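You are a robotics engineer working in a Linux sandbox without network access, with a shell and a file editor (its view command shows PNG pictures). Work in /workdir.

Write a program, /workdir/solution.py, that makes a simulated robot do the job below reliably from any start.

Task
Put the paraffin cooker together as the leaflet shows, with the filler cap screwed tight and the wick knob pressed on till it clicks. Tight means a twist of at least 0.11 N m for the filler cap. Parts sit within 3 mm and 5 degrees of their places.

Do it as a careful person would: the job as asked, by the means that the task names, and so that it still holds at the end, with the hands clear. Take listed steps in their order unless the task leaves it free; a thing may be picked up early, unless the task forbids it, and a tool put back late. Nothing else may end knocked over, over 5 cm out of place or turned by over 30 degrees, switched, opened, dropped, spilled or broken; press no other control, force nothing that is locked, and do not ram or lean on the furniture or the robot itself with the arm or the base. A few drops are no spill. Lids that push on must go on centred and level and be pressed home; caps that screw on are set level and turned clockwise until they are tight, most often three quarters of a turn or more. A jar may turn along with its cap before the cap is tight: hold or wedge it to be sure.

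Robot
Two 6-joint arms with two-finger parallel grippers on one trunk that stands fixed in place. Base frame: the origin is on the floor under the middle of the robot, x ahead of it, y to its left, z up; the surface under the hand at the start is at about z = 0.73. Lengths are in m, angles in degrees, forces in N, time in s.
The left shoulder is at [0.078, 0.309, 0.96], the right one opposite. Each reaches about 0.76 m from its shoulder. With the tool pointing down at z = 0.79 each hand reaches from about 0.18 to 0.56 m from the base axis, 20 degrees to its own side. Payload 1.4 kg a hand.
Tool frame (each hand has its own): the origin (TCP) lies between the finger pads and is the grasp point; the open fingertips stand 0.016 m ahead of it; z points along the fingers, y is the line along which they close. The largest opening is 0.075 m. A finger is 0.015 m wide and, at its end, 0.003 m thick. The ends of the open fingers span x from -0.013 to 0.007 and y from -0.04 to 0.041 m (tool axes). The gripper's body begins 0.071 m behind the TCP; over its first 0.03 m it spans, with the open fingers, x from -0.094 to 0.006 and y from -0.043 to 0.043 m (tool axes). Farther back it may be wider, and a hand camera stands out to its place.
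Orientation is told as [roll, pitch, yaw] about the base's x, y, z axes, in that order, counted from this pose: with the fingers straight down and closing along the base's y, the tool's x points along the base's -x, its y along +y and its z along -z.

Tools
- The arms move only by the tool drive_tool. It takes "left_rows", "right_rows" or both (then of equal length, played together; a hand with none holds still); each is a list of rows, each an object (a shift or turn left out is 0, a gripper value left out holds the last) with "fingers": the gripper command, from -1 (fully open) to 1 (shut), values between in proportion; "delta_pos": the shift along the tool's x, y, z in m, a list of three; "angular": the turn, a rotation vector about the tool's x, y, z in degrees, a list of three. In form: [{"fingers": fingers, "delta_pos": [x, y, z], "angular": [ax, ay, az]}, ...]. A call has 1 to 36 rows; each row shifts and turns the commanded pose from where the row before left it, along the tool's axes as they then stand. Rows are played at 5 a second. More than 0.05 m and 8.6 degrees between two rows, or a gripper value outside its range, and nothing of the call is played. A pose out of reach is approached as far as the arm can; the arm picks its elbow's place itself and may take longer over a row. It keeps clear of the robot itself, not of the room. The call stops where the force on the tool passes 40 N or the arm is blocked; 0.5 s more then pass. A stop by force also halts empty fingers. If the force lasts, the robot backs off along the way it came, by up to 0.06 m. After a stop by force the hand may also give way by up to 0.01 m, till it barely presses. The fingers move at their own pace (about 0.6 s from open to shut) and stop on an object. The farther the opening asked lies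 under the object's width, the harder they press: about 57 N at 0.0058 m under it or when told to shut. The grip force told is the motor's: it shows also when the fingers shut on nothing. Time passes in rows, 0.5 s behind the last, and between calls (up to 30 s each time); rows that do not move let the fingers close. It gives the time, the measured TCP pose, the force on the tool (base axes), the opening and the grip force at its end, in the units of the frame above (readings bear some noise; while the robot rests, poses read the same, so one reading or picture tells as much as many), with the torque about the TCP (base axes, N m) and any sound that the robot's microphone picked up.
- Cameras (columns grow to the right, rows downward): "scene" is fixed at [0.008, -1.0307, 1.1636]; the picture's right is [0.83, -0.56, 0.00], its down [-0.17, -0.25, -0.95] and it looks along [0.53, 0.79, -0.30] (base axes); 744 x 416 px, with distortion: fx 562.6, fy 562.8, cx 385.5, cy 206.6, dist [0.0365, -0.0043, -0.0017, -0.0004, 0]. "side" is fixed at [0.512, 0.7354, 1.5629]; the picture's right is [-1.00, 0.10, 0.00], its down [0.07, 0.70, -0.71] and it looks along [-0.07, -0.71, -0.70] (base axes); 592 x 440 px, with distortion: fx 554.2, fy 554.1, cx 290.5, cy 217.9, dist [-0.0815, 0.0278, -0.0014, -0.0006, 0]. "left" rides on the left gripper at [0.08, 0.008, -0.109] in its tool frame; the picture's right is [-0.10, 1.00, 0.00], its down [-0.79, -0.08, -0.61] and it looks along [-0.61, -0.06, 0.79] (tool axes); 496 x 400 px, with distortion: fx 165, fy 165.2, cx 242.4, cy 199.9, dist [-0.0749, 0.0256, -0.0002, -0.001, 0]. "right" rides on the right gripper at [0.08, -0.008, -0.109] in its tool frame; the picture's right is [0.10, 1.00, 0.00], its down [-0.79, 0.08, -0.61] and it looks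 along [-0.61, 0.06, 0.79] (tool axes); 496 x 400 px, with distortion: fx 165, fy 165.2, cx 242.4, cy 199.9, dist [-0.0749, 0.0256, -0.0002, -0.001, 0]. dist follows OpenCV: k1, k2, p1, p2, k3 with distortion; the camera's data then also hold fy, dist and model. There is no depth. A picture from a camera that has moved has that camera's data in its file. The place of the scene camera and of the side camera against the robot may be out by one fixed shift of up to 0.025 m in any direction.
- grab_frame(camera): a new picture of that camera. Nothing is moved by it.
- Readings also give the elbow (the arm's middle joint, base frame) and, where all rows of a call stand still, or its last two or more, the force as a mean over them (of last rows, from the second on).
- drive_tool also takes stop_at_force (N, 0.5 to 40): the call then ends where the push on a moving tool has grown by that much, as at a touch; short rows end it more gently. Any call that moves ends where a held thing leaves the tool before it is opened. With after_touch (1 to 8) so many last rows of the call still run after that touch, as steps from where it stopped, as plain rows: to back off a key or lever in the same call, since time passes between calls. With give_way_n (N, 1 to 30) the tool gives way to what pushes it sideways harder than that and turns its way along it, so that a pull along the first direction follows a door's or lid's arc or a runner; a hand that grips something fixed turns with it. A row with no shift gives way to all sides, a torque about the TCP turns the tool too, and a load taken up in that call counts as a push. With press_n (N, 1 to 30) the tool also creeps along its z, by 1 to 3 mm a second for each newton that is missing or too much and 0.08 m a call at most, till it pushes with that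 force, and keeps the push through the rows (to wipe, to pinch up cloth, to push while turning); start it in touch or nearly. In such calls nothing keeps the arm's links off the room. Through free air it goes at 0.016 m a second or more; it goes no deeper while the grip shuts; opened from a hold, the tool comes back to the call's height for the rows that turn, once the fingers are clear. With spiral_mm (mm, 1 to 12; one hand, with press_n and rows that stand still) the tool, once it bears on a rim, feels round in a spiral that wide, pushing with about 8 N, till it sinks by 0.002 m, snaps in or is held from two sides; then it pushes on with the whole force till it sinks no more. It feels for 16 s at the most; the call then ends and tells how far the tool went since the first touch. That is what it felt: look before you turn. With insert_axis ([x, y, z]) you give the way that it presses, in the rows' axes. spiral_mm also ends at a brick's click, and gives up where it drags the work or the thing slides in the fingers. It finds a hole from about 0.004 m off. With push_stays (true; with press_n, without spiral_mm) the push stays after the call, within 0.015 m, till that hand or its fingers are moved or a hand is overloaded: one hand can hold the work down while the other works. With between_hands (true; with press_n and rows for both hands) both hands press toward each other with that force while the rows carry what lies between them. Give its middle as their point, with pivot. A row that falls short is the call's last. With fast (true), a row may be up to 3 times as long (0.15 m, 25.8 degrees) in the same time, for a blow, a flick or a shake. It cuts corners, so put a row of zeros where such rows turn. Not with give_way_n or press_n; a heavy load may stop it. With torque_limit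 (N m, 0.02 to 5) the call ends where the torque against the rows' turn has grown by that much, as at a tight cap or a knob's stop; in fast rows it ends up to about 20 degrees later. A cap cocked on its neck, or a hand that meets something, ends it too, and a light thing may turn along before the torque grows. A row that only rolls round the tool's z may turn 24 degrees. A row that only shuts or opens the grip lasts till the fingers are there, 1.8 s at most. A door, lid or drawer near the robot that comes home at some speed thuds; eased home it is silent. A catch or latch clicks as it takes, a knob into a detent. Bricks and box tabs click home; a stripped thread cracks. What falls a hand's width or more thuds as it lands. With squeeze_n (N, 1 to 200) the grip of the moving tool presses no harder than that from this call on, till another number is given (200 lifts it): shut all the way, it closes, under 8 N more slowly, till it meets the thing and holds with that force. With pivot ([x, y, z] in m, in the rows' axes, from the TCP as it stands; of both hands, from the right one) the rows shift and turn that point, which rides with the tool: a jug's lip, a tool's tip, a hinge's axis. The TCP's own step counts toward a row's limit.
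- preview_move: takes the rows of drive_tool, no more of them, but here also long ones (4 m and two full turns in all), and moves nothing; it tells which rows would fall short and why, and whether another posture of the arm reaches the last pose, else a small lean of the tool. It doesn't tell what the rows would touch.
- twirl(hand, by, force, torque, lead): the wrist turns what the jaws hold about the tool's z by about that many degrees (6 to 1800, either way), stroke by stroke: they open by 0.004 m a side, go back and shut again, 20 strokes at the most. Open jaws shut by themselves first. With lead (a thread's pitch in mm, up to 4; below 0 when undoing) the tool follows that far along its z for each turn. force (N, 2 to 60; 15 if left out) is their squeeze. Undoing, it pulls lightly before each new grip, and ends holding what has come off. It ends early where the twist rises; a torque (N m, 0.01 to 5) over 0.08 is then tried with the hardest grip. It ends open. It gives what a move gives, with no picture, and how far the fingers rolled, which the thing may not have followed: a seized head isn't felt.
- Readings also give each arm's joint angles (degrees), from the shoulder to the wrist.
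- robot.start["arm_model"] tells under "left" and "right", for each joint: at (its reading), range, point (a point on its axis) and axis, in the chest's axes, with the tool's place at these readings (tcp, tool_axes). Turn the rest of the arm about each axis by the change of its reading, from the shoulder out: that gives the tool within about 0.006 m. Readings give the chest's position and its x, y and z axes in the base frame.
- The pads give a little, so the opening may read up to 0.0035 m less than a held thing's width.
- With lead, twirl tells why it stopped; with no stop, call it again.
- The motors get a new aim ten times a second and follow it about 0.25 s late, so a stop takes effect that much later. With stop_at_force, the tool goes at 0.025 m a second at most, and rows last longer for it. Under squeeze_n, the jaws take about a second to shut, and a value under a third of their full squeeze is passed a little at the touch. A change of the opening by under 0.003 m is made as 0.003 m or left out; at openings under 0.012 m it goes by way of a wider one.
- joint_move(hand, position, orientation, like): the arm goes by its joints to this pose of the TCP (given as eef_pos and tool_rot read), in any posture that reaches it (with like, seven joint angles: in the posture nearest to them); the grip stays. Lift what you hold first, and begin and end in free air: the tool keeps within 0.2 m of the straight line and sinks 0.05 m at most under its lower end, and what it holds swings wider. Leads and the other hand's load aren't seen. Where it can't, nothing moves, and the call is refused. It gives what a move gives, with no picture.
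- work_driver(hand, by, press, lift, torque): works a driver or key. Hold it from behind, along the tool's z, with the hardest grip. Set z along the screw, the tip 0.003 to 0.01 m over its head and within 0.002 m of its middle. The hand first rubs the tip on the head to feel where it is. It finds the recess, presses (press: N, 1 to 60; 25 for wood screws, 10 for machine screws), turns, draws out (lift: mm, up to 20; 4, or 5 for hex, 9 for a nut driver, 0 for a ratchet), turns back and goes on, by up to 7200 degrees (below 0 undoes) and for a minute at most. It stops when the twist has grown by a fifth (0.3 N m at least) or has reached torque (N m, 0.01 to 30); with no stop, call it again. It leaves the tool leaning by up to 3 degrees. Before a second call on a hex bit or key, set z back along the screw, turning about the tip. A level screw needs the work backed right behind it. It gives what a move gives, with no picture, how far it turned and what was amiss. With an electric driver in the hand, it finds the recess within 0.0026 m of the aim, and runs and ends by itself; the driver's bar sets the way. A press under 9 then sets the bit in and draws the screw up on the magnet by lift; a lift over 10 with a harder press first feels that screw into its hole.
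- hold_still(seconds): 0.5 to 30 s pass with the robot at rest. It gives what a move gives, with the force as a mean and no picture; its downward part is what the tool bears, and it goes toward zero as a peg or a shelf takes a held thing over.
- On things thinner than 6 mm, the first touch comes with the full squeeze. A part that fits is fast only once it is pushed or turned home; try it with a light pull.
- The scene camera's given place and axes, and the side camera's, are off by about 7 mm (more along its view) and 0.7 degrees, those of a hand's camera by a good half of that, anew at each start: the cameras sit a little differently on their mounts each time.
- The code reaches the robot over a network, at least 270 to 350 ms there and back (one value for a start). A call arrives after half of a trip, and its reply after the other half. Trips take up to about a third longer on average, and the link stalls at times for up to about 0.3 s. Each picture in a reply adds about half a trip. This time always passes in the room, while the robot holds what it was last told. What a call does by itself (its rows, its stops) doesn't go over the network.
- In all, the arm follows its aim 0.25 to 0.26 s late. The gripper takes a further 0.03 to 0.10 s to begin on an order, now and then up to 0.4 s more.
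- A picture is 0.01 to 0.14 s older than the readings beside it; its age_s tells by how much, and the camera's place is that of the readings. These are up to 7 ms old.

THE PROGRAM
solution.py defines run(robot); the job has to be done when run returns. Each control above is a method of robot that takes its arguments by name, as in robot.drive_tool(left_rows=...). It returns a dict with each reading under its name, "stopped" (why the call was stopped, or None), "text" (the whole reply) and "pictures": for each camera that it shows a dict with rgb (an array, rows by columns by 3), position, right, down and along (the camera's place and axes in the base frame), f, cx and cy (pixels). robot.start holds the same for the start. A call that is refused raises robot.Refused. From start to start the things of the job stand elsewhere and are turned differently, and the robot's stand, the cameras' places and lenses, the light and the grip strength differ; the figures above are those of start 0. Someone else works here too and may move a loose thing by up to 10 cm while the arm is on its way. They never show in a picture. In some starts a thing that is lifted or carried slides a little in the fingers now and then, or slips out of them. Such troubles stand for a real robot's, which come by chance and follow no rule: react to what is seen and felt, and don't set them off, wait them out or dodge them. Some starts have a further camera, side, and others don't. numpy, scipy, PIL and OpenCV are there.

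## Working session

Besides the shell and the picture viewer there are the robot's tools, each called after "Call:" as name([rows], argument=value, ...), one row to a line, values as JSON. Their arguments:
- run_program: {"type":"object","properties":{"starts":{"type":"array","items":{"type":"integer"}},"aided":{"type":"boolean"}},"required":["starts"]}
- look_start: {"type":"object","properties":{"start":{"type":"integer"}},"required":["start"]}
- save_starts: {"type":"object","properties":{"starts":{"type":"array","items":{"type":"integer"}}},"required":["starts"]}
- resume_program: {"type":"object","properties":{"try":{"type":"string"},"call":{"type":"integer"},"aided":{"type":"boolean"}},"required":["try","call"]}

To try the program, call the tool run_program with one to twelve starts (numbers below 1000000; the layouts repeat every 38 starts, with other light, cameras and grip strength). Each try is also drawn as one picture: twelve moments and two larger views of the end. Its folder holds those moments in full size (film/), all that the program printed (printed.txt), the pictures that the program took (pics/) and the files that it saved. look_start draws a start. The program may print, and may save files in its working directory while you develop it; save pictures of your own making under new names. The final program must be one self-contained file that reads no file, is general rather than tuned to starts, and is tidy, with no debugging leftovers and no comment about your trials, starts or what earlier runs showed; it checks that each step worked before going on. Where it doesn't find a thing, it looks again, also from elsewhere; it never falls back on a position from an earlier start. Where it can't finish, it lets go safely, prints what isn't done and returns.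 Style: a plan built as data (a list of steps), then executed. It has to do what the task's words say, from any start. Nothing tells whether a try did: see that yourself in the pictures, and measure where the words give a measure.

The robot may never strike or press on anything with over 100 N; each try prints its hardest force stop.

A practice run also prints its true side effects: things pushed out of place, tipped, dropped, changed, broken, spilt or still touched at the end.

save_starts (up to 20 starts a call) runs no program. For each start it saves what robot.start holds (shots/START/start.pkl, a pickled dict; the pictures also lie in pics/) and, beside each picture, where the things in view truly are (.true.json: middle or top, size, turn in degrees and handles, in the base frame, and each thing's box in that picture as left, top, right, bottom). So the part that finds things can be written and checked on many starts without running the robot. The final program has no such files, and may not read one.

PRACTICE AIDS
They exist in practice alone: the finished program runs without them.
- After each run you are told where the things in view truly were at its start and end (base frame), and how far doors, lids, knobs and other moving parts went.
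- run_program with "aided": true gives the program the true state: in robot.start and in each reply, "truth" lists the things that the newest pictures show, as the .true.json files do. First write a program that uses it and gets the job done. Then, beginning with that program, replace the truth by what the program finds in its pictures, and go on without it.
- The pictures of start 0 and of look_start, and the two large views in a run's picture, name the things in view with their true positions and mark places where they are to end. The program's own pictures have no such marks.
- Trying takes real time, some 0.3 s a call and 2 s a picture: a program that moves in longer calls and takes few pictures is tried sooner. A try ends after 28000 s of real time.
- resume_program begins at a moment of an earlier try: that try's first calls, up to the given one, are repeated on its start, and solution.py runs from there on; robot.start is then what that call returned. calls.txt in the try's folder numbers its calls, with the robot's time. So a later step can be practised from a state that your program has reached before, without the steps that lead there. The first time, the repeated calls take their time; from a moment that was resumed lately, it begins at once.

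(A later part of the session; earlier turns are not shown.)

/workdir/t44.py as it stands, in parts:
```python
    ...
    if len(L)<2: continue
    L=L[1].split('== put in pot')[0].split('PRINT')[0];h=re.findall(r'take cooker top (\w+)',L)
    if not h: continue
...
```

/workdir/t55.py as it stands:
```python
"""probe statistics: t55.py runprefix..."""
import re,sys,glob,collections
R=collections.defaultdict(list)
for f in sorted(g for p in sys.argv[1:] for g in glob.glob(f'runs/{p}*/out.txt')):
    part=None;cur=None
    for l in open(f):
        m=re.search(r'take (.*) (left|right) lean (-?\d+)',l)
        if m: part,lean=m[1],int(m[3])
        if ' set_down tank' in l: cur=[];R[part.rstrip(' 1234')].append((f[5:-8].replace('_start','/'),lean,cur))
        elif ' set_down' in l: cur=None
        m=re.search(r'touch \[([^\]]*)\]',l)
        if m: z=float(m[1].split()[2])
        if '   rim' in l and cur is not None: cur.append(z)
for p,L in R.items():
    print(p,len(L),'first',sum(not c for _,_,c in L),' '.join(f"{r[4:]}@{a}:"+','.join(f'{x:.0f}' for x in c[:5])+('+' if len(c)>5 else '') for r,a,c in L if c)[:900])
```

Call:
run_program(starts=[203,209,206,216,211,202,52,60,83,107], aided=true)

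```text
start 203: the program ran to its end; ended at 1029 s after 576 calls; force stops 0; side effects: none; picture: runs/020_start203/film.png
truly, at the start (base frame, m): cooker tank middle [0.512, -0.139, 0.773], turned -87.0 degrees; wick carrier middle [0.355, -0.154, 0.749], turned -93.0 degrees; inner flame tube middle [0.381, -0.298, 0.772], turned 86.0 degrees; outer flame tube middle [0.387, -0.395, 0.772], turned -84.0 degrees; burner jacket middle [0.483, -0.534, 0.777], turned -88.0 degrees; flame spreader middle [0.373, -0.514, 0.744], turned 177.0 degrees; filler strainer middle [0.381, -0.062, 0.746], turned 1.0 degrees; cooker leg middle [0.51, 0.235, 0.798], turned -90.0 degrees; cooker leg middle [0.555, 0.235, 0.798], turned -90.0 degrees; cooker leg middle [0.6, 0.235, 0.798], turned -90.0 degrees; cooker leg middle [0.645, 0.235, 0.798], turned -90.0 degrees; cooker top middle [0.587, 0.083, 0.744], turned -90.0 degrees; pot stand middle [0.592, -0.367, 0.745], turned -90.0 degrees; filler cap middle [0.374, 0.243, 0.741], turned -4.0 degrees; wick knob middle [0.371, 0.141, 0.739], turned -174.0 degrees
truly, at the end (base frame, m): cooker tank middle [0.514, -0.14, 0.773], turned -86.0 degrees; wick carrier middle [0.514, -0.14, 0.799], turned -104.0 degrees; inner flame tube middle [0.514, -0.14, 0.844], turned 105.0 degrees; outer flame tube middle [0.515, -0.139, 0.838], turned -50.0 degrees; burner jacket middle [0.515, -0.139, 0.843], turned -38.0 degrees; flame spreader middle [0.514, -0.139, 0.89], turned -133.0 degrees; filler strainer middle [0.509, -0.063, 0.802], turned -10.0 degrees; cooker leg middle [0.574, -0.192, 0.842], turned -86.0 degrees; cooker leg middle [0.461, -0.2, 0.842], turned -132.0 degrees; cooker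 leg middle [0.567, -0.079, 0.842], turned -131.0 degrees; cooker leg middle [0.454, -0.087, 0.842], turned -131.0 degrees; cooker top middle [0.514, -0.14, 0.907], turned -86.0 degrees; pot stand middle [0.514, -0.14, 0.923], turned -86.0 degrees; filler cap middle [0.509, -0.063, 0.81], turned -46.0 degrees; wick knob middle [0.437, -0.145, 0.81], turned 129.0 degrees; blue mailer right front ear middle [0.374, 0.503, 0.731], turned to -0.0 degrees (shut 90.0, open 0.0)
truly, parts that move: blue mailer right front ear turns from 90 (shut) to 0 (open) degrees: -0 at the start, -0 to -0 on the way, -0 at the end; blue mailer right inner wall turns from 90 (shut) to 0 (open) degrees: 0 at the start, 0 to 0 on the way, 0 at the end
put in cooker top: the cooker top slipped out of the fingers; trying again

start 209: the program ran to its end; ended at 1161 s after 681 calls; force stops 0; side effects: none; picture: runs/020_start209/film.png
truly, at the start (base frame, m): cooker tank middle [0.484, -0.147, 0.773], turned -87.0 degrees; wick carrier middle [0.335, 0.198, 0.749], turned -54.0 degrees; inner flame tube middle [0.32, -0.515, 0.772], turned -126.0 degrees; outer flame tube middle [0.314, -0.388, 0.772], turned -142.0 degrees; burner jacket middle [0.444, -0.567, 0.777], turned -66.0 degrees; flame spreader middle [0.403, -0.407, 0.744], turned 10.0 degrees; filler strainer middle [0.324, 0.117, 0.746], turned -22.0 degrees; cooker leg middle [0.46, 0.235, 0.798], turned -90.0 degrees; cooker leg middle [0.505, 0.235, 0.798], turned -90.0 degrees; cooker leg middle [0.55, 0.235, 0.798], turned -90.0 degrees; cooker leg middle [0.595, 0.235, 0.798], turned -90.0 degrees; cooker top middle [0.529, 0.087, 0.744], turned -94.0 degrees; pot stand middle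 [0.553, -0.377, 0.745], turned -86.0 degrees; filler cap middle [0.367, 0.267, 0.741], turned -86.0 degrees; wick knob middle [0.315, 0.335, 0.739], turned 36.0 degrees; blue mailer right front ear middle [0.324, 0.503, 0.731], turned to -0.0 degrees (shut 90.0, open 0.0)
truly, at the end (base frame, m): cooker tank middle [0.485, -0.147, 0.773], turned -87.0 degrees; wick carrier middle [0.486, -0.148, 0.799], turned -96.0 degrees; inner flame tube middle [0.486, -0.147, 0.844], turned -63.0 degrees; outer flame tube middle [0.485, -0.147, 0.838], turned -79.0 degrees; burner jacket middle [0.486, -0.148, 0.843], turned -18.0 degrees; flame spreader middle [0.486, -0.147, 0.89], turned 43.0 degrees; filler strainer middle [0.481, -0.07, 0.802], turned -48.0 degrees; cooker leg middle [0.545, -0.201, 0.842], turned -86.0 degrees; cooker leg middle [0.432, -0.207, 0.842], turned -132.0 degrees; cooker leg middle [0.539, -0.088, 0.842], turned -131.0 degrees; cooker leg middle [0.426, -0.094, 0.842], turned -132.0 degrees; cooker top middle [0.485, -0.147, 0.907], turned -87.0 degrees; pot stand middle [0.486, -0.147, 0.923], turned -87.0 degrees; filler cap middle [0.481, -0.07, 0.811], turned -109.0 degrees; wick knob middle [0.408, -0.152, 0.81], turned -36.0 degrees; blue mailer right front ear middle [0.324, 0.503, 0.731], turned to -0.0 degrees (shut 90.0, open 0.0)
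truly, parts that move: blue mailer right front ear turns from 90 (shut) to 0 (open) degrees: -0 at the start, -0 to -0 on the way, -0 at the end; blue mailer right inner wall turns from 90 (shut) to 0 (open) degrees: 0 at the start, 0 to 0 on the way, 0 at the end
put in pot stand: the pot stand is off centre; trying again
put in pot stand: the pot stand is off centre; trying again
put in pot stand: the pot stand is off centre; trying again
put in pot stand: the pot stand is off centre; trying again

start 206: the program ran to its end; ended at 1051 s after 594 calls; force stops 0; side effects: none; picture: runs/020_start206/film.png
truly, at the start (base frame, m): cooker tank middle [0.542, -0.148, 0.773], turned -95.0 degrees; wick carrier middle [0.378, -0.106, 0.749], turned 14.0 degrees; inner flame tube middle [0.38, -0.189, 0.772], turned -133.0 degrees; outer flame tube middle [0.367, -0.372, 0.772], turned 47.0 degrees; burner jacket middle [0.518, -0.556, 0.777], turned 94.0 degrees; flame spreader middle [0.382, -0.483, 0.744], turned 168.0 degrees; filler strainer middle [0.473, 0.289, 0.746], turned 68.0 degrees; cooker leg middle [0.51, 0.235, 0.798], turned -90.0 degrees; cooker leg middle [0.555, 0.235, 0.798], turned -90.0 degrees; cooker leg middle [0.6, 0.235, 0.798], turned -90.0 degrees; cooker leg middle [0.645, 0.235, 0.798], turned -90.0 degrees; cooker top middle [0.542, 0.084, 0.744], turned -95.0 degrees; pot stand middle [0.53, -0.383, 0.745], turned -87.0 degrees; filler cap middle [0.376, -0.027, 0.741], turned 126.0 degrees; wick knob middle [0.434, 0.228, 0.739], turned 116.0 degrees; blue mailer right front ear middle [0.374, 0.503, 0.731], turned to -0.0 degrees (shut 90.0, open 0.0)
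truly, at the end (base frame, m): cooker tank middle [0.55, -0.15, 0.773], turned -98.0 degrees; wick carrier middle [0.55, -0.15, 0.799], turned -38.0 degrees; inner flame tube middle [0.55, -0.15, 0.844], turned -126.0 degrees; outer flame tube middle [0.551, -0.15, 0.838], turned 84.0 degrees; burner jacket middle [0.551, -0.15, 0.843], turned 148.0 degrees; flame spreader middle [0.551, -0.15, 0.89], turned -140.0 degrees; filler strainer middle [0.56, -0.074, 0.802], turned 18.0 degrees; cooker leg middle [0.598, -0.214, 0.842], turned -98.0 degrees; cooker leg middle [0.613, -0.102, 0.842], turned -129.0 degrees; cooker leg middle [0.486, -0.199, 0.842], turned -128.0 degrees; cooker leg middle [0.501, -0.087, 0.842], turned -144.0 degrees; cooker top middle [0.55, -0.15, 0.907], turned -98.0 degrees; pot stand middle [0.55, -0.149, 0.923], turned -98.0 degrees; filler cap middle [0.56, -0.074, 0.81], turned 119.0 degrees; wick knob middle [0.474, -0.14, 0.81], turned 65.0 degrees; blue mailer right front ear middle [0.374, 0.503, 0.731], turned to -0.0 degrees (shut 90.0, open 0.0)
truly, parts that move: blue mailer right front ear turns from 90 (shut) to 0 (open) degrees: -0 at the start, -0 to -0 on the way, -0 at the end; blue mailer right inner wall turns from 90 (shut) to 0 (open) degrees: 0 at the start, 0 to 0 on the way, 0 at the end

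start 216: the program ran to its end; ended at 1035 s after 591 calls; force stops 0; side effects: none; picture: runs/020_start216/film.png
truly, at the start (base frame, m): cooker tank middle [0.47, -0.2, 0.773], turned -90.0 degrees; wick carrier middle [0.304, -0.405, 0.749], turned -65.0 degrees; inner flame tube middle [0.61, -0.242, 0.772], turned -68.0 degrees; outer flame tube middle [0.4, -0.431, 0.772], turned -66.0 degrees; burner jacket middle [0.349, -0.576, 0.777], turned -149.0 degrees; flame spreader middle [0.312, -0.25, 0.744], turned -34.0 degrees; filler strainer middle [0.301, 0.259, 0.746], turned -22.0 degrees; cooker leg middle [0.46, 0.185, 0.798], turned -90.0 degrees; cooker leg middle [0.505, 0.185, 0.798], turned -90.0 degrees; cooker leg middle [0.55, 0.185, 0.798], turned -90.0 degrees; cooker leg middle [0.595, 0.185, 0.798], turned -90.0 degrees; cooker top middle [0.496, 0.029, 0.744], turned -96.0 degrees; pot stand middle [0.563, -0.454, 0.745], turned -90.0 degrees; filler cap middle [0.338, 0.031, 0.741], turned 143.0 degrees; wick knob middle [0.652, 0.235, 0.739], turned 9.0 degrees; blue mailer right front ear middle [0.324, 0.453, 0.731], turned to -0.0 degrees (shut 90.0, open 0.0)
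truly, at the end (base frame, m): cooker tank middle [0.47, -0.197, 0.773], turned -86.0 degrees; wick carrier middle [0.47, -0.197, 0.799], turned 14.0 degrees; inner flame tube middle [0.47, -0.197, 0.844], turned -64.0 degrees; outer flame tube middle [0.47, -0.198, 0.838], turned -32.0 degrees; burner jacket middle [0.469, -0.198, 0.843], turned -102.0 degrees; flame spreader middle [0.471, -0.197, 0.89], turned -45.0 degrees; filler strainer middle [0.464, -0.121, 0.802], turned -61.0 degrees; cooker leg middle [0.53, -0.25, 0.842], turned -86.0 degrees; cooker leg middle [0.417, -0.258, 0.842], turned -163.0 degrees; cooker leg middle [0.522, -0.137, 0.842], turned -132.0 degrees; cooker leg middle [0.409, -0.145, 0.842], turned -118.0 degrees; cooker top middle [0.47, -0.198, 0.907], turned -86.0 degrees; pot stand middle [0.47, -0.198, 0.923], turned -86.0 degrees; filler cap middle [0.465, -0.121, 0.811], turned 168.0 degrees; wick knob middle [0.393, -0.203, 0.81], turned 43.0 degrees; blue mailer right front ear middle [0.324, 0.453, 0.731], turned to -0.0 degrees (shut 90.0, open 0.0)
truly, parts that move: blue mailer right front ear turns from 90 (shut) to 0 (open) degrees: -0 at the start, -0 to -0 on the way, -0 at the end; blue mailer right inner wall turns from 90 (shut) to 0 (open) degrees: 0 at the start, 0 to 0 on the way, 0 at the end

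start 211: the program ran to its end; ended at 1083 s after 616 calls; force stops 0; side effects: none; picture: runs/020_start211/film.png
truly, at the start (base frame, m): cooker tank middle [0.543, -0.106, 0.773], turned -90.0 degrees; wick carrier middle [0.381, -0.242, 0.749], turned -13.0 degrees; inner flame tube middle [0.403, -0.416, 0.772], turned 54.0 degrees; outer flame tube middle [0.376, -0.101, 0.772], turned 103.0 degrees; burner jacket middle [0.567, -0.51, 0.777], turned 60.0 degrees; flame spreader middle [0.395, -0.327, 0.744], turned -23.0 degrees; filler strainer middle [0.339, 0.369, 0.746], turned -141.0 degrees; cooker leg middle [0.509, 0.285, 0.798], turned -90.0 degrees; cooker leg middle [0.554, 0.285, 0.798], turned -90.0 degrees; cooker leg middle [0.599, 0.285, 0.798], turned -90.0 degrees; cooker leg middle [0.644, 0.285, 0.798], turned -90.0 degrees; cooker top middle [0.555, 0.113, 0.744], turned -92.0 degrees; pot stand middle [0.543, -0.325, 0.745], turned -95.0 degrees; filler cap middle [0.4, 0.118, 0.741], turned 27.0 degrees; wick knob middle [0.357, 0.046, 0.739], turned -101.0 degrees; blue mailer right front ear middle [0.374, 0.553, 0.731], turned to -0.0 degrees (shut 90.0, open 0.0)
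truly, at the end (base frame, m): cooker tank middle [0.544, -0.108, 0.773], turned -88.0 degrees; wick carrier middle [0.544, -0.108, 0.799], turned -10.0 degrees; inner flame tube middle [0.545, -0.108, 0.844], turned 87.0 degrees; outer flame tube middle [0.546, -0.108, 0.838], turned 91.0 degrees; burner jacket middle [0.544, -0.107, 0.843], turned 105.0 degrees; flame spreader middle [0.545, -0.107, 0.89], turned -5.0 degrees; filler strainer middle [0.541, -0.032, 0.802], turned 147.0 degrees; cooker leg middle [0.603, -0.162, 0.842], turned -101.0 degrees; cooker leg middle [0.599, -0.049, 0.842], turned -132.0 degrees; cooker leg middle [0.49, -0.167, 0.842], turned -134.0 degrees; cooker leg middle [0.486, -0.054, 0.842], turned -132.0 degrees; cooker top middle [0.544, -0.108, 0.907], turned -88.0 degrees; pot stand middle [0.544, -0.108, 0.923], turned -88.0 degrees; filler cap middle [0.541, -0.031, 0.811], turned 32.0 degrees; wick knob middle [0.467, -0.111, 0.81], turned -144.0 degrees; blue mailer right front ear middle [0.374, 0.553, 0.731], turned to -0.0 degrees (shut 90.0, open 0.0)
truly, parts that move: blue mailer right front ear turns from 90 (shut) to 0 (open) degrees: -0 at the start, -0 to -0 on the way, -0 at the end; blue mailer right inner wall turns from 90 (shut) to 0 (open) degrees: 0 at the start, 0 to 0 on the way, 0 at the end
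put in cooker top: the cooker top slipped out of the fingers; trying again
put in pot stand: the pot stand is off centre; trying again

start 202: the program ran to its end; ended at 1073 s after 593 calls; force stops 0; side effects: none; picture: runs/020_start202/film.png
truly, at the start (base frame, m): cooker tank middle [0.386, -0.146, 0.773], turned -87.0 degrees; wick carrier middle [0.226, 0.103, 0.749], turned 142.0 degrees; inner flame tube middle [0.284, 0.026, 0.772], turned 59.0 degrees; outer flame tube middle [0.255, -0.515, 0.772], turned -154.0 degrees; burner jacket middle [0.381, -0.566, 0.777], turned -137.0 degrees; flame spreader middle [0.295, -0.331, 0.744], turned -151.0 degrees; filler strainer middle [0.238, -0.213, 0.746], turned -130.0 degrees; cooker leg middle [0.36, 0.235, 0.798], turned -90.0 degrees; cooker leg middle [0.405, 0.235, 0.798], turned -90.0 degrees; cooker leg middle [0.45, 0.235, 0.798], turned -90.0 degrees; cooker leg middle [0.495, 0.235, 0.798], turned -90.0 degrees; cooker top middle [0.439, 0.084, 0.744], turned -89.0 degrees; pot stand middle [0.454, -0.37, 0.745], turned -95.0 degrees; filler cap middle [0.215, 0.178, 0.741], turned 152.0 degrees; wick knob middle [0.58, 0.229, 0.739], turned -77.0 degrees; candle pack middle [0.422, 0.348, 0.748], turned 0.0 degrees
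truly, at the end (base frame, m): cooker tank middle [0.395, -0.148, 0.773], turned -96.0 degrees; wick carrier middle [0.395, -0.147, 0.799], turned 63.0 degrees; inner flame tube middle [0.395, -0.147, 0.844], turned 23.0 degrees; outer flame tube middle [0.395, -0.147, 0.838], turned -52.0 degrees; burner jacket middle [0.395, -0.147, 0.843], turned -82.0 degrees; flame spreader middle [0.395, -0.147, 0.89], turned -97.0 degrees; filler strainer middle [0.402, -0.071, 0.802], turned 165.0 degrees; cooker leg middle [0.446, -0.21, 0.842], turned -110.0 degrees; cooker leg middle [0.333, -0.199, 0.842], turned -141.0 degrees; cooker leg middle [0.457, -0.097, 0.842], turned -141.0 degrees; cooker leg middle [0.344, -0.086, 0.842], turned -128.0 degrees; cooker top middle [0.395, -0.148, 0.907], turned -96.0 degrees; pot stand middle [0.395, -0.148, 0.923], turned -96.0 degrees; filler cap middle [0.402, -0.071, 0.81], turned 56.0 degrees; wick knob middle [0.318, -0.14, 0.81], turned -67.0 degrees; blue mailer right wall top middle [0.307, 0.466, 0.731], turned to 0.0 degrees (shut 90.0, open 0.0)
truly, parts that move: blue mailer right inner wall turns from 90 (shut) to 0 (open) degrees: 0 at the start, 0 to 0 on the way, 0 at the end; blue mailer right wall top turns from 90 (shut) to 0 (open) degrees: 0 at the start, 0 to 0 on the way, 0 at the end
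put in cooker top: the cooker top slipped out of the fingers; trying again

start 52: the program ran to its end; ended at 1163 s after 673 calls; force stops 0; side effects: none; picture: runs/020_start52/film.png
truly, at the start (base frame, m): cooker tank middle [0.489, -0.073, 0.773], turned -88.0 degrees; wick carrier middle [0.371, 0.3, 0.749], turned 36.0 degrees; inner flame tube middle [0.639, -0.168, 0.772], turned 39.0 degrees; outer flame tube middle [0.403, -0.29, 0.772], turned 78.0 degrees; burner jacket middle [0.69, -0.513, 0.777], turned 117.0 degrees; flame spreader middle [0.403, -0.419, 0.744], turned 5.0 degrees; filler strainer middle [0.359, 0.11, 0.746], turned -11.0 degrees; cooker leg middle [0.51, 0.285, 0.798], turned -90.0 degrees; cooker leg middle [0.555, 0.285, 0.798], turned -90.0 degrees; cooker leg middle [0.6, 0.285, 0.798], turned -90.0 degrees; cooker leg middle [0.645, 0.285, 0.798], turned -90.0 degrees; cooker top middle [0.549, 0.16, 0.744], turned 3.0 degrees; pot stand middle [0.571, -0.316, 0.745], turned -96.0 degrees; filler cap middle [0.374, 0.232, 0.741], turned 96.0 degrees; wick knob middle [0.76, 0.154, 0.739], turned -118.0 degrees; blue mailer right front ear middle [0.374, 0.553, 0.731], turned to -0.0 degrees (shut 90.0, open 0.0)
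truly, at the end (base frame, m): cooker tank middle [0.489, -0.07, 0.773], turned -85.0 degrees; wick carrier middle [0.489, -0.07, 0.799], turned -20.0 degrees; inner flame tube middle [0.489, -0.07, 0.844], turned 59.0 degrees; outer flame tube middle [0.489, -0.07, 0.838], turned 113.0 degrees; burner jacket middle [0.489, -0.07, 0.843], turned 171.0 degrees; flame spreader middle [0.489, -0.071, 0.89], turned 54.0 degrees; filler strainer middle [0.481, 0.006, 0.802], turned -4.0 degrees; cooker leg middle [0.55, -0.121, 0.842], turned -129.0 degrees; cooker leg middle [0.438, -0.132, 0.842], turned -129.0 degrees; cooker leg middle [0.54, -0.008, 0.842], turned -131.0 degrees; cooker leg middle [0.427, -0.019, 0.842], turned -131.0 degrees; cooker top middle [0.489, -0.07, 0.907], turned 5.0 degrees; pot stand middle [0.49, -0.07, 0.923], turned -85.0 degrees; filler cap middle [0.482, 0.007, 0.81], turned 116.0 degrees; wick knob middle [0.412, -0.077, 0.81], turned -136.0 degrees; blue mailer right front ear middle [0.374, 0.553, 0.731], turned to -0.0 degrees (shut 90.0, open 0.0)
truly, parts that move: blue mailer right front ear turns from 90 (shut) to 0 (open) degrees: -0 at the start, -0 to -0 on the way, -0 at the end; blue mailer right inner wall turns from 90 (shut) to 0 (open) degrees: 0 at the start, 0 to 0 on the way, 0 at the end
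put in burner jacket: the pot stand is not where it was; trying again

start 60: the program ran to its end; ended at 1262 s after 693 calls; force stops 0; side effects: none; picture: runs/020_start60/film.png
truly, at the start (base frame, m): cooker tank middle [0.467, 0.009, 0.773], turned -88.0 degrees; wick carrier middle [0.413, -0.139, 0.749], turned -90.0 degrees; inner flame tube middle [0.321, 0.083, 0.772], turned -137.0 degrees; outer flame tube middle [0.352, -0.249, 0.772], turned -109.0 degrees; burner jacket middle [0.397, -0.412, 0.777], turned 60.0 degrees; flame spreader middle [0.623, -0.366, 0.744], turned -63.0 degrees; filler strainer middle [0.623, 0.059, 0.746], turned -60.0 degrees; cooker leg middle [0.46, 0.385, 0.798], turned -90.0 degrees; cooker leg middle [0.505, 0.385, 0.798], turned -90.0 degrees; cooker leg middle [0.55, 0.385, 0.798], turned -90.0 degrees; cooker leg middle [0.595, 0.385, 0.798], turned -90.0 degrees; cooker top middle [0.535, 0.234, 0.744], turned -86.0 degrees; pot stand middle [0.547, -0.212, 0.745], turned -90.0 degrees; filler cap middle [0.783, 0.276, 0.741], turned 29.0 degrees; wick knob middle [0.352, 0.223, 0.739], turned 173.0 degrees; blue mailer right inner wall middle [0.407, 0.585, 0.731], turned to 0.0 degrees (shut 90.0, open 0.0)
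truly, at the end (base frame, m): cooker tank middle [0.464, 0.013, 0.773], turned -84.0 degrees; wick carrier middle [0.464, 0.014, 0.799], turned -69.0 degrees; inner flame tube middle [0.465, 0.013, 0.844], turned -146.0 degrees; outer flame tube middle [0.464, 0.014, 0.838], turned -118.0 degrees; burner jacket middle [0.465, 0.014, 0.843], turned 99.0 degrees; flame spreader middle [0.465, 0.014, 0.89], turned -25.0 degrees; filler strainer middle [0.455, 0.09, 0.802], turned -46.0 degrees; cooker leg middle [0.526, -0.037, 0.842], turned -117.0 degrees; cooker leg middle [0.514, 0.076, 0.842], turned -129.0 degrees; cooker leg middle [0.414, -0.049, 0.842], turned -128.0 degrees; cooker leg middle [0.402, 0.063, 0.842], turned -143.0 degrees; cooker top middle [0.464, 0.013, 0.907], turned -84.0 degrees; pot stand middle [0.464, 0.014, 0.923], turned -84.0 degrees; filler cap middle [0.456, 0.09, 0.81], turned -25.0 degrees; wick knob middle [0.388, 0.005, 0.81], turned -165.0 degrees; regulator bonnet middle [0.15, -0.755, 0.854], turned -180.0 degrees
truly, parts that move: blue mailer right inner wall turns from 90 (shut) to 0 (open) degrees: 0 at the start, 0 to 0 on the way, 0 at the end; blue mailer right front ear turns from 90 (shut) to 0 (open) degrees: -0 at the start, -0 to -0 on the way, -0 at the end
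put in cooker top: the top's sockets are not to be seen; trying again
put in pot stand: the pot stand is off centre; trying again
put in pot stand: the pot stand is off centre; trying again

start 83: the program ran to its end; ended at 994 s after 580 calls; force stops 0; side effects: none; picture: runs/020_start83/film.png
truly, at the start (base frame, m): cooker tank middle [0.449, -0.004, 0.773], turned -89.0 degrees; wick carrier middle [0.324, 0.172, 0.749], turned -44.0 degrees; inner flame tube middle [0.635, -0.084, 0.772], turned 30.0 degrees; outer flame tube middle [0.38, -0.283, 0.772], turned -49.0 degrees; burner jacket middle [0.529, -0.383, 0.777], turned -3.0 degrees; flame spreader middle [0.323, -0.185, 0.744], turned -82.0 degrees; filler strainer middle [0.286, 0.093, 0.746], turned -172.0 degrees; cooker leg middle [0.459, 0.385, 0.798], turned -90.0 degrees; cooker leg middle [0.504, 0.385, 0.798], turned -90.0 degrees; cooker leg middle [0.549, 0.385, 0.798], turned -90.0 degrees; cooker leg middle [0.594, 0.385, 0.798], turned -90.0 degrees; cooker top middle [0.522, 0.224, 0.744], turned -86.0 degrees; pot stand middle [0.536, -0.217, 0.745], turned -91.0 degrees; filler cap middle [0.296, 0.242, 0.741], turned -77.0 degrees; wick knob middle [0.72, 0.306, 0.739], turned 154.0 degrees; blue mailer right inner wall middle [0.407, 0.585, 0.731], turned to 0.0 degrees (shut 90.0, open 0.0)
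truly, at the end (base frame, m): cooker tank middle [0.451, -0.005, 0.773], turned -85.0 degrees; wick carrier middle [0.451, -0.005, 0.799], turned -70.0 degrees; inner flame tube middle [0.452, -0.005, 0.844], turned 50.0 degrees; outer flame tube middle [0.451, -0.005, 0.838], turned -14.0 degrees; burner jacket middle [0.451, -0.005, 0.843], turned 33.0 degrees; flame spreader middle [0.452, -0.004, 0.89], turned -77.0 degrees; filler strainer middle [0.445, 0.072, 0.802], turned -151.0 degrees; cooker leg middle [0.512, -0.057, 0.842], turned -130.0 degrees; cooker leg middle [0.503, 0.056, 0.842], turned -130.0 degrees; cooker leg middle [0.399, -0.066, 0.842], turned -130.0 degrees; cooker leg middle [0.39, 0.047, 0.842], turned -145.0 degrees; cooker top middle [0.451, -0.006, 0.907], turned -85.0 degrees; pot stand middle [0.452, -0.004, 0.923], turned -85.0 degrees; filler cap middle [0.445, 0.071, 0.81], turned -87.0 degrees; wick knob middle [0.374, -0.012, 0.81], turned 129.0 degrees; blue mailer right inner wall middle [0.407, 0.585, 0.731], turned to 0.0 degrees (shut 90.0, open 0.0)
truly, parts that move: blue mailer right inner wall turns from 90 (shut) to 0 (open) degrees: 0 at the start, 0 to 0 on the way, 0 at the end
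put in pot stand: the pot stand is off centre; trying again

start 107: the program ran to its end; ended at 1049 s after 570 calls; force stops 0; side effects: none; picture: runs/020_start107/film.png
truly, at the start (base frame, m): cooker tank middle [0.479, -0.132, 0.773], turned -91.0 degrees; wick carrier middle [0.322, 0.106, 0.749], turned -29.0 degrees; inner flame tube middle [0.621, -0.205, 0.772], turned -104.0 degrees; outer flame tube middle [0.305, -0.284, 0.772], turned -62.0 degrees; burner jacket middle [0.638, -0.578, 0.777], turned 99.0 degrees; flame spreader middle [0.311, -0.446, 0.744], turned -60.0 degrees; filler strainer middle [0.309, -0.104, 0.746], turned -114.0 degrees; cooker leg middle [0.46, 0.235, 0.798], turned -90.0 degrees; cooker leg middle [0.505, 0.235, 0.798], turned -90.0 degrees; cooker leg middle [0.55, 0.235, 0.798], turned -90.0 degrees; cooker leg middle [0.595, 0.235, 0.798], turned -90.0 degrees; cooker top middle [0.537, 0.083, 0.744], turned -90.0 degrees; pot stand middle [0.501, -0.391, 0.745], turned 4.0 degrees; filler cap middle [0.338, 0.198, 0.741], turned -172.0 degrees; wick knob middle [0.694, 0.236, 0.739], turned 36.0 degrees; blue mailer right front ear middle [0.324, 0.503, 0.731], turned to -0.0 degrees (shut 90.0, open 0.0)
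truly, at the end (base frame, m): cooker tank middle [0.484, -0.135, 0.773], turned -96.0 degrees; wick carrier middle [0.485, -0.135, 0.799], turned -69.0 degrees; inner flame tube middle [0.485, -0.135, 0.844], turned -95.0 degrees; outer flame tube middle [0.485, -0.135, 0.838], turned -98.0 degrees; burner jacket middle [0.485, -0.135, 0.843], turned 134.0 degrees; flame spreader middle [0.485, -0.135, 0.89], turned 9.0 degrees; filler strainer middle [0.493, -0.059, 0.802], turned -135.0 degrees; cooker leg middle [0.534, -0.198, 0.842], turned -109.0 degrees; cooker leg middle [0.547, -0.085, 0.842], turned -140.0 degrees; cooker leg middle [0.422, -0.185, 0.842], turned -141.0 degrees; cooker leg middle [0.434, -0.073, 0.842], turned -142.0 degrees; cooker top middle [0.485, -0.135, 0.907], turned -96.0 degrees; pot stand middle [0.484, -0.135, 0.923], turned -6.0 degrees; filler cap middle [0.493, -0.059, 0.81], turned 167.0 degrees; wick knob middle [0.408, -0.127, 0.81], turned 15.0 degrees; blue mailer right front ear middle [0.324, 0.503, 0.731], turned to -0.0 degrees (shut 90.0, open 0.0)
truly, parts that move: blue mailer right front ear turns from 90 (shut) to 0 (open) degrees: -0 at the start, -0 to -0 on the way, -0 at the end; blue mailer right inner wall turns from 90 (shut) to 0 (open) degrees: 0 at the start, 0 to 0 on the way, 0 at the end
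put in wick carrier: the wick carrier is not where it was; trying again
```

```bash
cd /workdir; python3 t55.py 020; for r in runs/019_* runs/020_*; do awk '/== put in cooker top/{f=1} /== put in pot stand/{f=0} f' $r/out.txt | grep -E " take | taken|SAYS|sockets" | sed 's/  */ /g; s/\[ /[/g; s/^\[[0-9]*\] //; s/take cooker top //; s/ cost.*//; s/taken //; s/lag.*open//; s/top\[.*//; s/SAYS stopped in \(row [0-9]*\).*left the tool.*/SLIP \1/; s/PRINT.*/NOSOCK/' | tr '\n' ' ' | sed "s#^#${r#runs/} #; s/_start/ /; s/right/r/g; s/left/l/g; s/lean //g; s/yaw //g"; echo; done | cut -c1-200
```

```text
filler strainer 10 first 10 
wick knob 10 first 10 
filler cap 10 first 9 216@20:88,86
wick carrier 10 first 10 
inner flame tube 10 first 8 202@20:87,88 52@48:88
outer flame tube 10 first 9 216@20:72
burner jacket 10 first 10 
flame spreader 10 first 10 
leg 40 first 38 206@70:70 209@62:70
cooker top 14 first 14 
pot stand 18 first 18 
019 199 l 35 0 [8.6 -76.9 19.9]  41.5  
019 201 r 35 0 [10.5 77. 19.5]  42.8  SLIP row 4 r 35 0 [8.9 76.9 19.8]  42.8  
019 202 r 28 15 [7.4 76.9 20.2]  41.5  
019 203 r 48 45 [12.4 -76.8 17.1]  41.6  SLIP row 5 r 48 45 [11.3 -76.9 15.6]  42.2  
019 206 r 48 45 [13. -77. 17.5]  42.8  
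019 208 r 35 0 [7.8 77.1 18.8]  42.8  

019 211 r 48 60 [12.7 -76.9 17.7]  41.8  NOSOCK r 35 0 [10.3 77. 19.7]  41.8  
019 216 r 35 45 [8.7 -76.9 20.1]  42.6  NOSOCK r 20 75 SLIP row 4 r 20 60 [4.8 77.1 20.8]  41.3  
019 219 r 35 15 [9.1 77. 18.2]  42.5  r 28 45 [7.8 -77. 21. ]  42.5  
019 223 l 28 0 [6.6 76.9 21.9]  42.2  
019 225 l 35 345 [7. -77. 18.5]  42.9  
020 107 r 42 60 [9.4 -77. 18.5]  42.2  
020 202 r 28 60 [6. -76.9 20.9]  41.8  SLIP row 6 r 28 15 [5.4 77. 19.2]  41.8  
020 203 r 48 45 [11.9 -76.8 17.4]  41.6  SLIP row 4 r 48 60 [13.2 -76.9 17.9]  41.6  
020 206 r 42 0 [10. 76.9 18.5]  42.5  
020 209 r 42 60 [11.6 -76.8 19.6]  41.1  
020 211 r 48 60 [12.9 -76.9 16.3]  41.8  SLIP row 4 l 48 345 [11.9 -76.9 17.9]  41.5  
020 216 r 35 45 [9.4 -76.9 20.4]  42.6  
020 52 l 42 300 [10.8 76.9 18.2]  42.0  
020 60 l 28 0 [7.9 -76.9 21.2]  42.0  NOSOCK l 28 345 [7.2 -77. 20.9]  42.4  
020 83 l 28 0 [6.9 -77. 21.1]  42.2  
```

```bash
cd /workdir; for s in 209 211 60 83; do echo "-- $s"; awk '/== put in pot stand/{f=1} f' runs/020_start$s/out.txt | grep -E "take |let_go|offset|touch" | sed 's/  */ /g; s/\[ /[/g; s/ F .*//' | cut -c1-110; done
```

```text
-- 209
[530] take pot stand right lean 28 yaw 0 cost 2.8
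[554] let_go [0.6 -0.2 178.2] tilt [-0. 0.1] yaw -0 lag [0.2 -0.1 0.2]
[560] offset [2.8 0.9 12.9]
[560] take pot stand right lean 42 yaw 0 cost 3.4
[584] let_go [0.5 0.7 180. ] tilt [-0.1 0. ] yaw 0 lag [0.8 0.6 1.9]
[590] offset [2.8 1.5 11.8]
[590] take pot stand right lean 42 yaw 0 cost 3.5
[614] let_go [1.4 -0.1 178.9] tilt [0.1 0. ] yaw -0 lag [1.3 -0.1 1. ]
[620] offset [3.1 0.7 11.5]
[620] take pot stand right lean 48 yaw 0 cost 3.5
[644] let_go [0.9 -0.8 179.3] tilt [-0.1 -0.1] yaw -0 lag [1.4 -0.8 1.3]
[650] offset [3.6 0.7 11.7]
[650] take pot stand right lean 48 yaw 0 cost 3.5
[674] let_go [0.3 -0.9 178.9] tilt [0.1 -0.1] yaw -0 lag [1.1 -0.8 1. ]
[680] offset [2.1 0.1 11.8]
-- 211
[554] take pot stand right lean 35 yaw 0 cost 2.9
[579] let_go [2. 1.8 178.6] tilt [-0.2 -0.1] yaw -0 lag [2.5 1.6 0.5]
[585] offset [3.2 1.1 12.5]
[585] take pot stand right lean 48 yaw 0 cost 3.6
[609] let_go [0.8 -0.2 178.9] tilt [-0. 0.] yaw 0 lag [1.3 1. 0.9]
[615] offset [1.7 0.3 12.2]
-- 60
[601] take pot stand right lean 35 yaw 0 cost 3.0
[626] let_go [0.3 -0.4 178.5] tilt [0.1 0.2] yaw -0 lag [0.8 -0.3 0.5]
[632] offset [1.8 1.8 12.6]
[632] take pot stand right lean 42 yaw 0 cost 3.9
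[656] let_go [0.1 1. 178.4] tilt [0.1 0.1] yaw 0 lag [0.4 0.6 0.5]
[662] offset [2.2 2.1 12.7]
[662] take pot stand right lean 42 yaw 0 cost 3.8
[686] let_go [0.2 0.5 178.7] tilt [0.1 -0.1] yaw 0 lag [-0.2 0.1 0.8]
[692] offset [1.4 0.8 12.1]
-- 83
[518] take pot stand right lean 28 yaw 0 cost 2.9
[543] let_go [-0.4 0.3 179.3] tilt [-0. 0.2] yaw -0 lag [0.1 0.7 1.3]
[549] offset [2.4 1. 12.8]
[549] take pot stand right lean 42 yaw 0 cost 3.7
[573] let_go [1.1 0.1 178.6] tilt [-0. 0.] yaw 0 lag [1.5 0.1 0.6]
[579] offset [1.5 1.4 12.3]
```

```bash
cd /workdir && ls && wc -l src/*.py && cat build.sh && ls runs | tail -5
```

```text
__pycache__
ba.py
brief.sh
build.sh
capinfo.py
dev.py
dev2.py
e1.py
e2.py
e3.py
e4.py
e5.py
e6.py
e7.py
e8.py
ed.py
fake.py
fd.py
fitshape.py
mont.py
pics
plan.py
rebuild.py
rect.py
relinfo.py
replay.py
runs
sec.sh
shots
show.py
small.sh
solution.py
src
src_013b
src_016
src_018a
src_019
src_old
start0
swell.py
t1.py
t10.py
t11.py
t12.py
t13.py
t14.py
t15.py
t16.py
t17.py
t18.py
t19.py
t2.py
t20.py
t21.py
t22.py
t23.py
t24.py
t25.py
t26.py
t27.py
t28.py
t29.py
t3.py
t30.py
t31.py
t32.py
t33.py
t34.py
t35.py
t36.py
t37.py
t38.py
t39.py
t4.py
t40.py
t41.py
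t42.py
t43.py
t44.py
t45.py
t46.py
t47.py
t48.py
t49.py
t5.py
t50.py
t51.py
t52.py
t53.py
t54.py
t55.py
t56.py
t6.py
t7.py
t8.py
t9.py
tools_layout.py
tr.py
v
   117 src/arm.py
   106 src/devlog.py
   128 src/find.py
    95 src/geom.py
    49 src/hand.py
   268 src/job.py
    75 src/kin0.py
   294 src/motion.py
   175 src/parts.py
   328 src/scene.py
   108 src/shape.py
    28 src/t_cal.py
    28 src/t_ctl.py
   310 src/track.py
    79 src/view.py
   519 src/work.py
    92 src/x1.py
    26 src/x2.py
    31 src/x3.py
     5 src/x4.py
    31 src/x5.py
    27 src/xr.py
  2919 total
#!/bin/bash
# build.sh [dev tails...]
cd /workdir/src; M="geom.py shape.py view.py hand.py parts.py arm.py track.py motion.py find.py scene.py work.py job.py"
for f in "$@"; do M="$M $f.py"; done
cat $M > ../solution.py; python3 -m py_compile ../solution.py
020_start211
020_start216
020_start52
020_start60
020_start83
```

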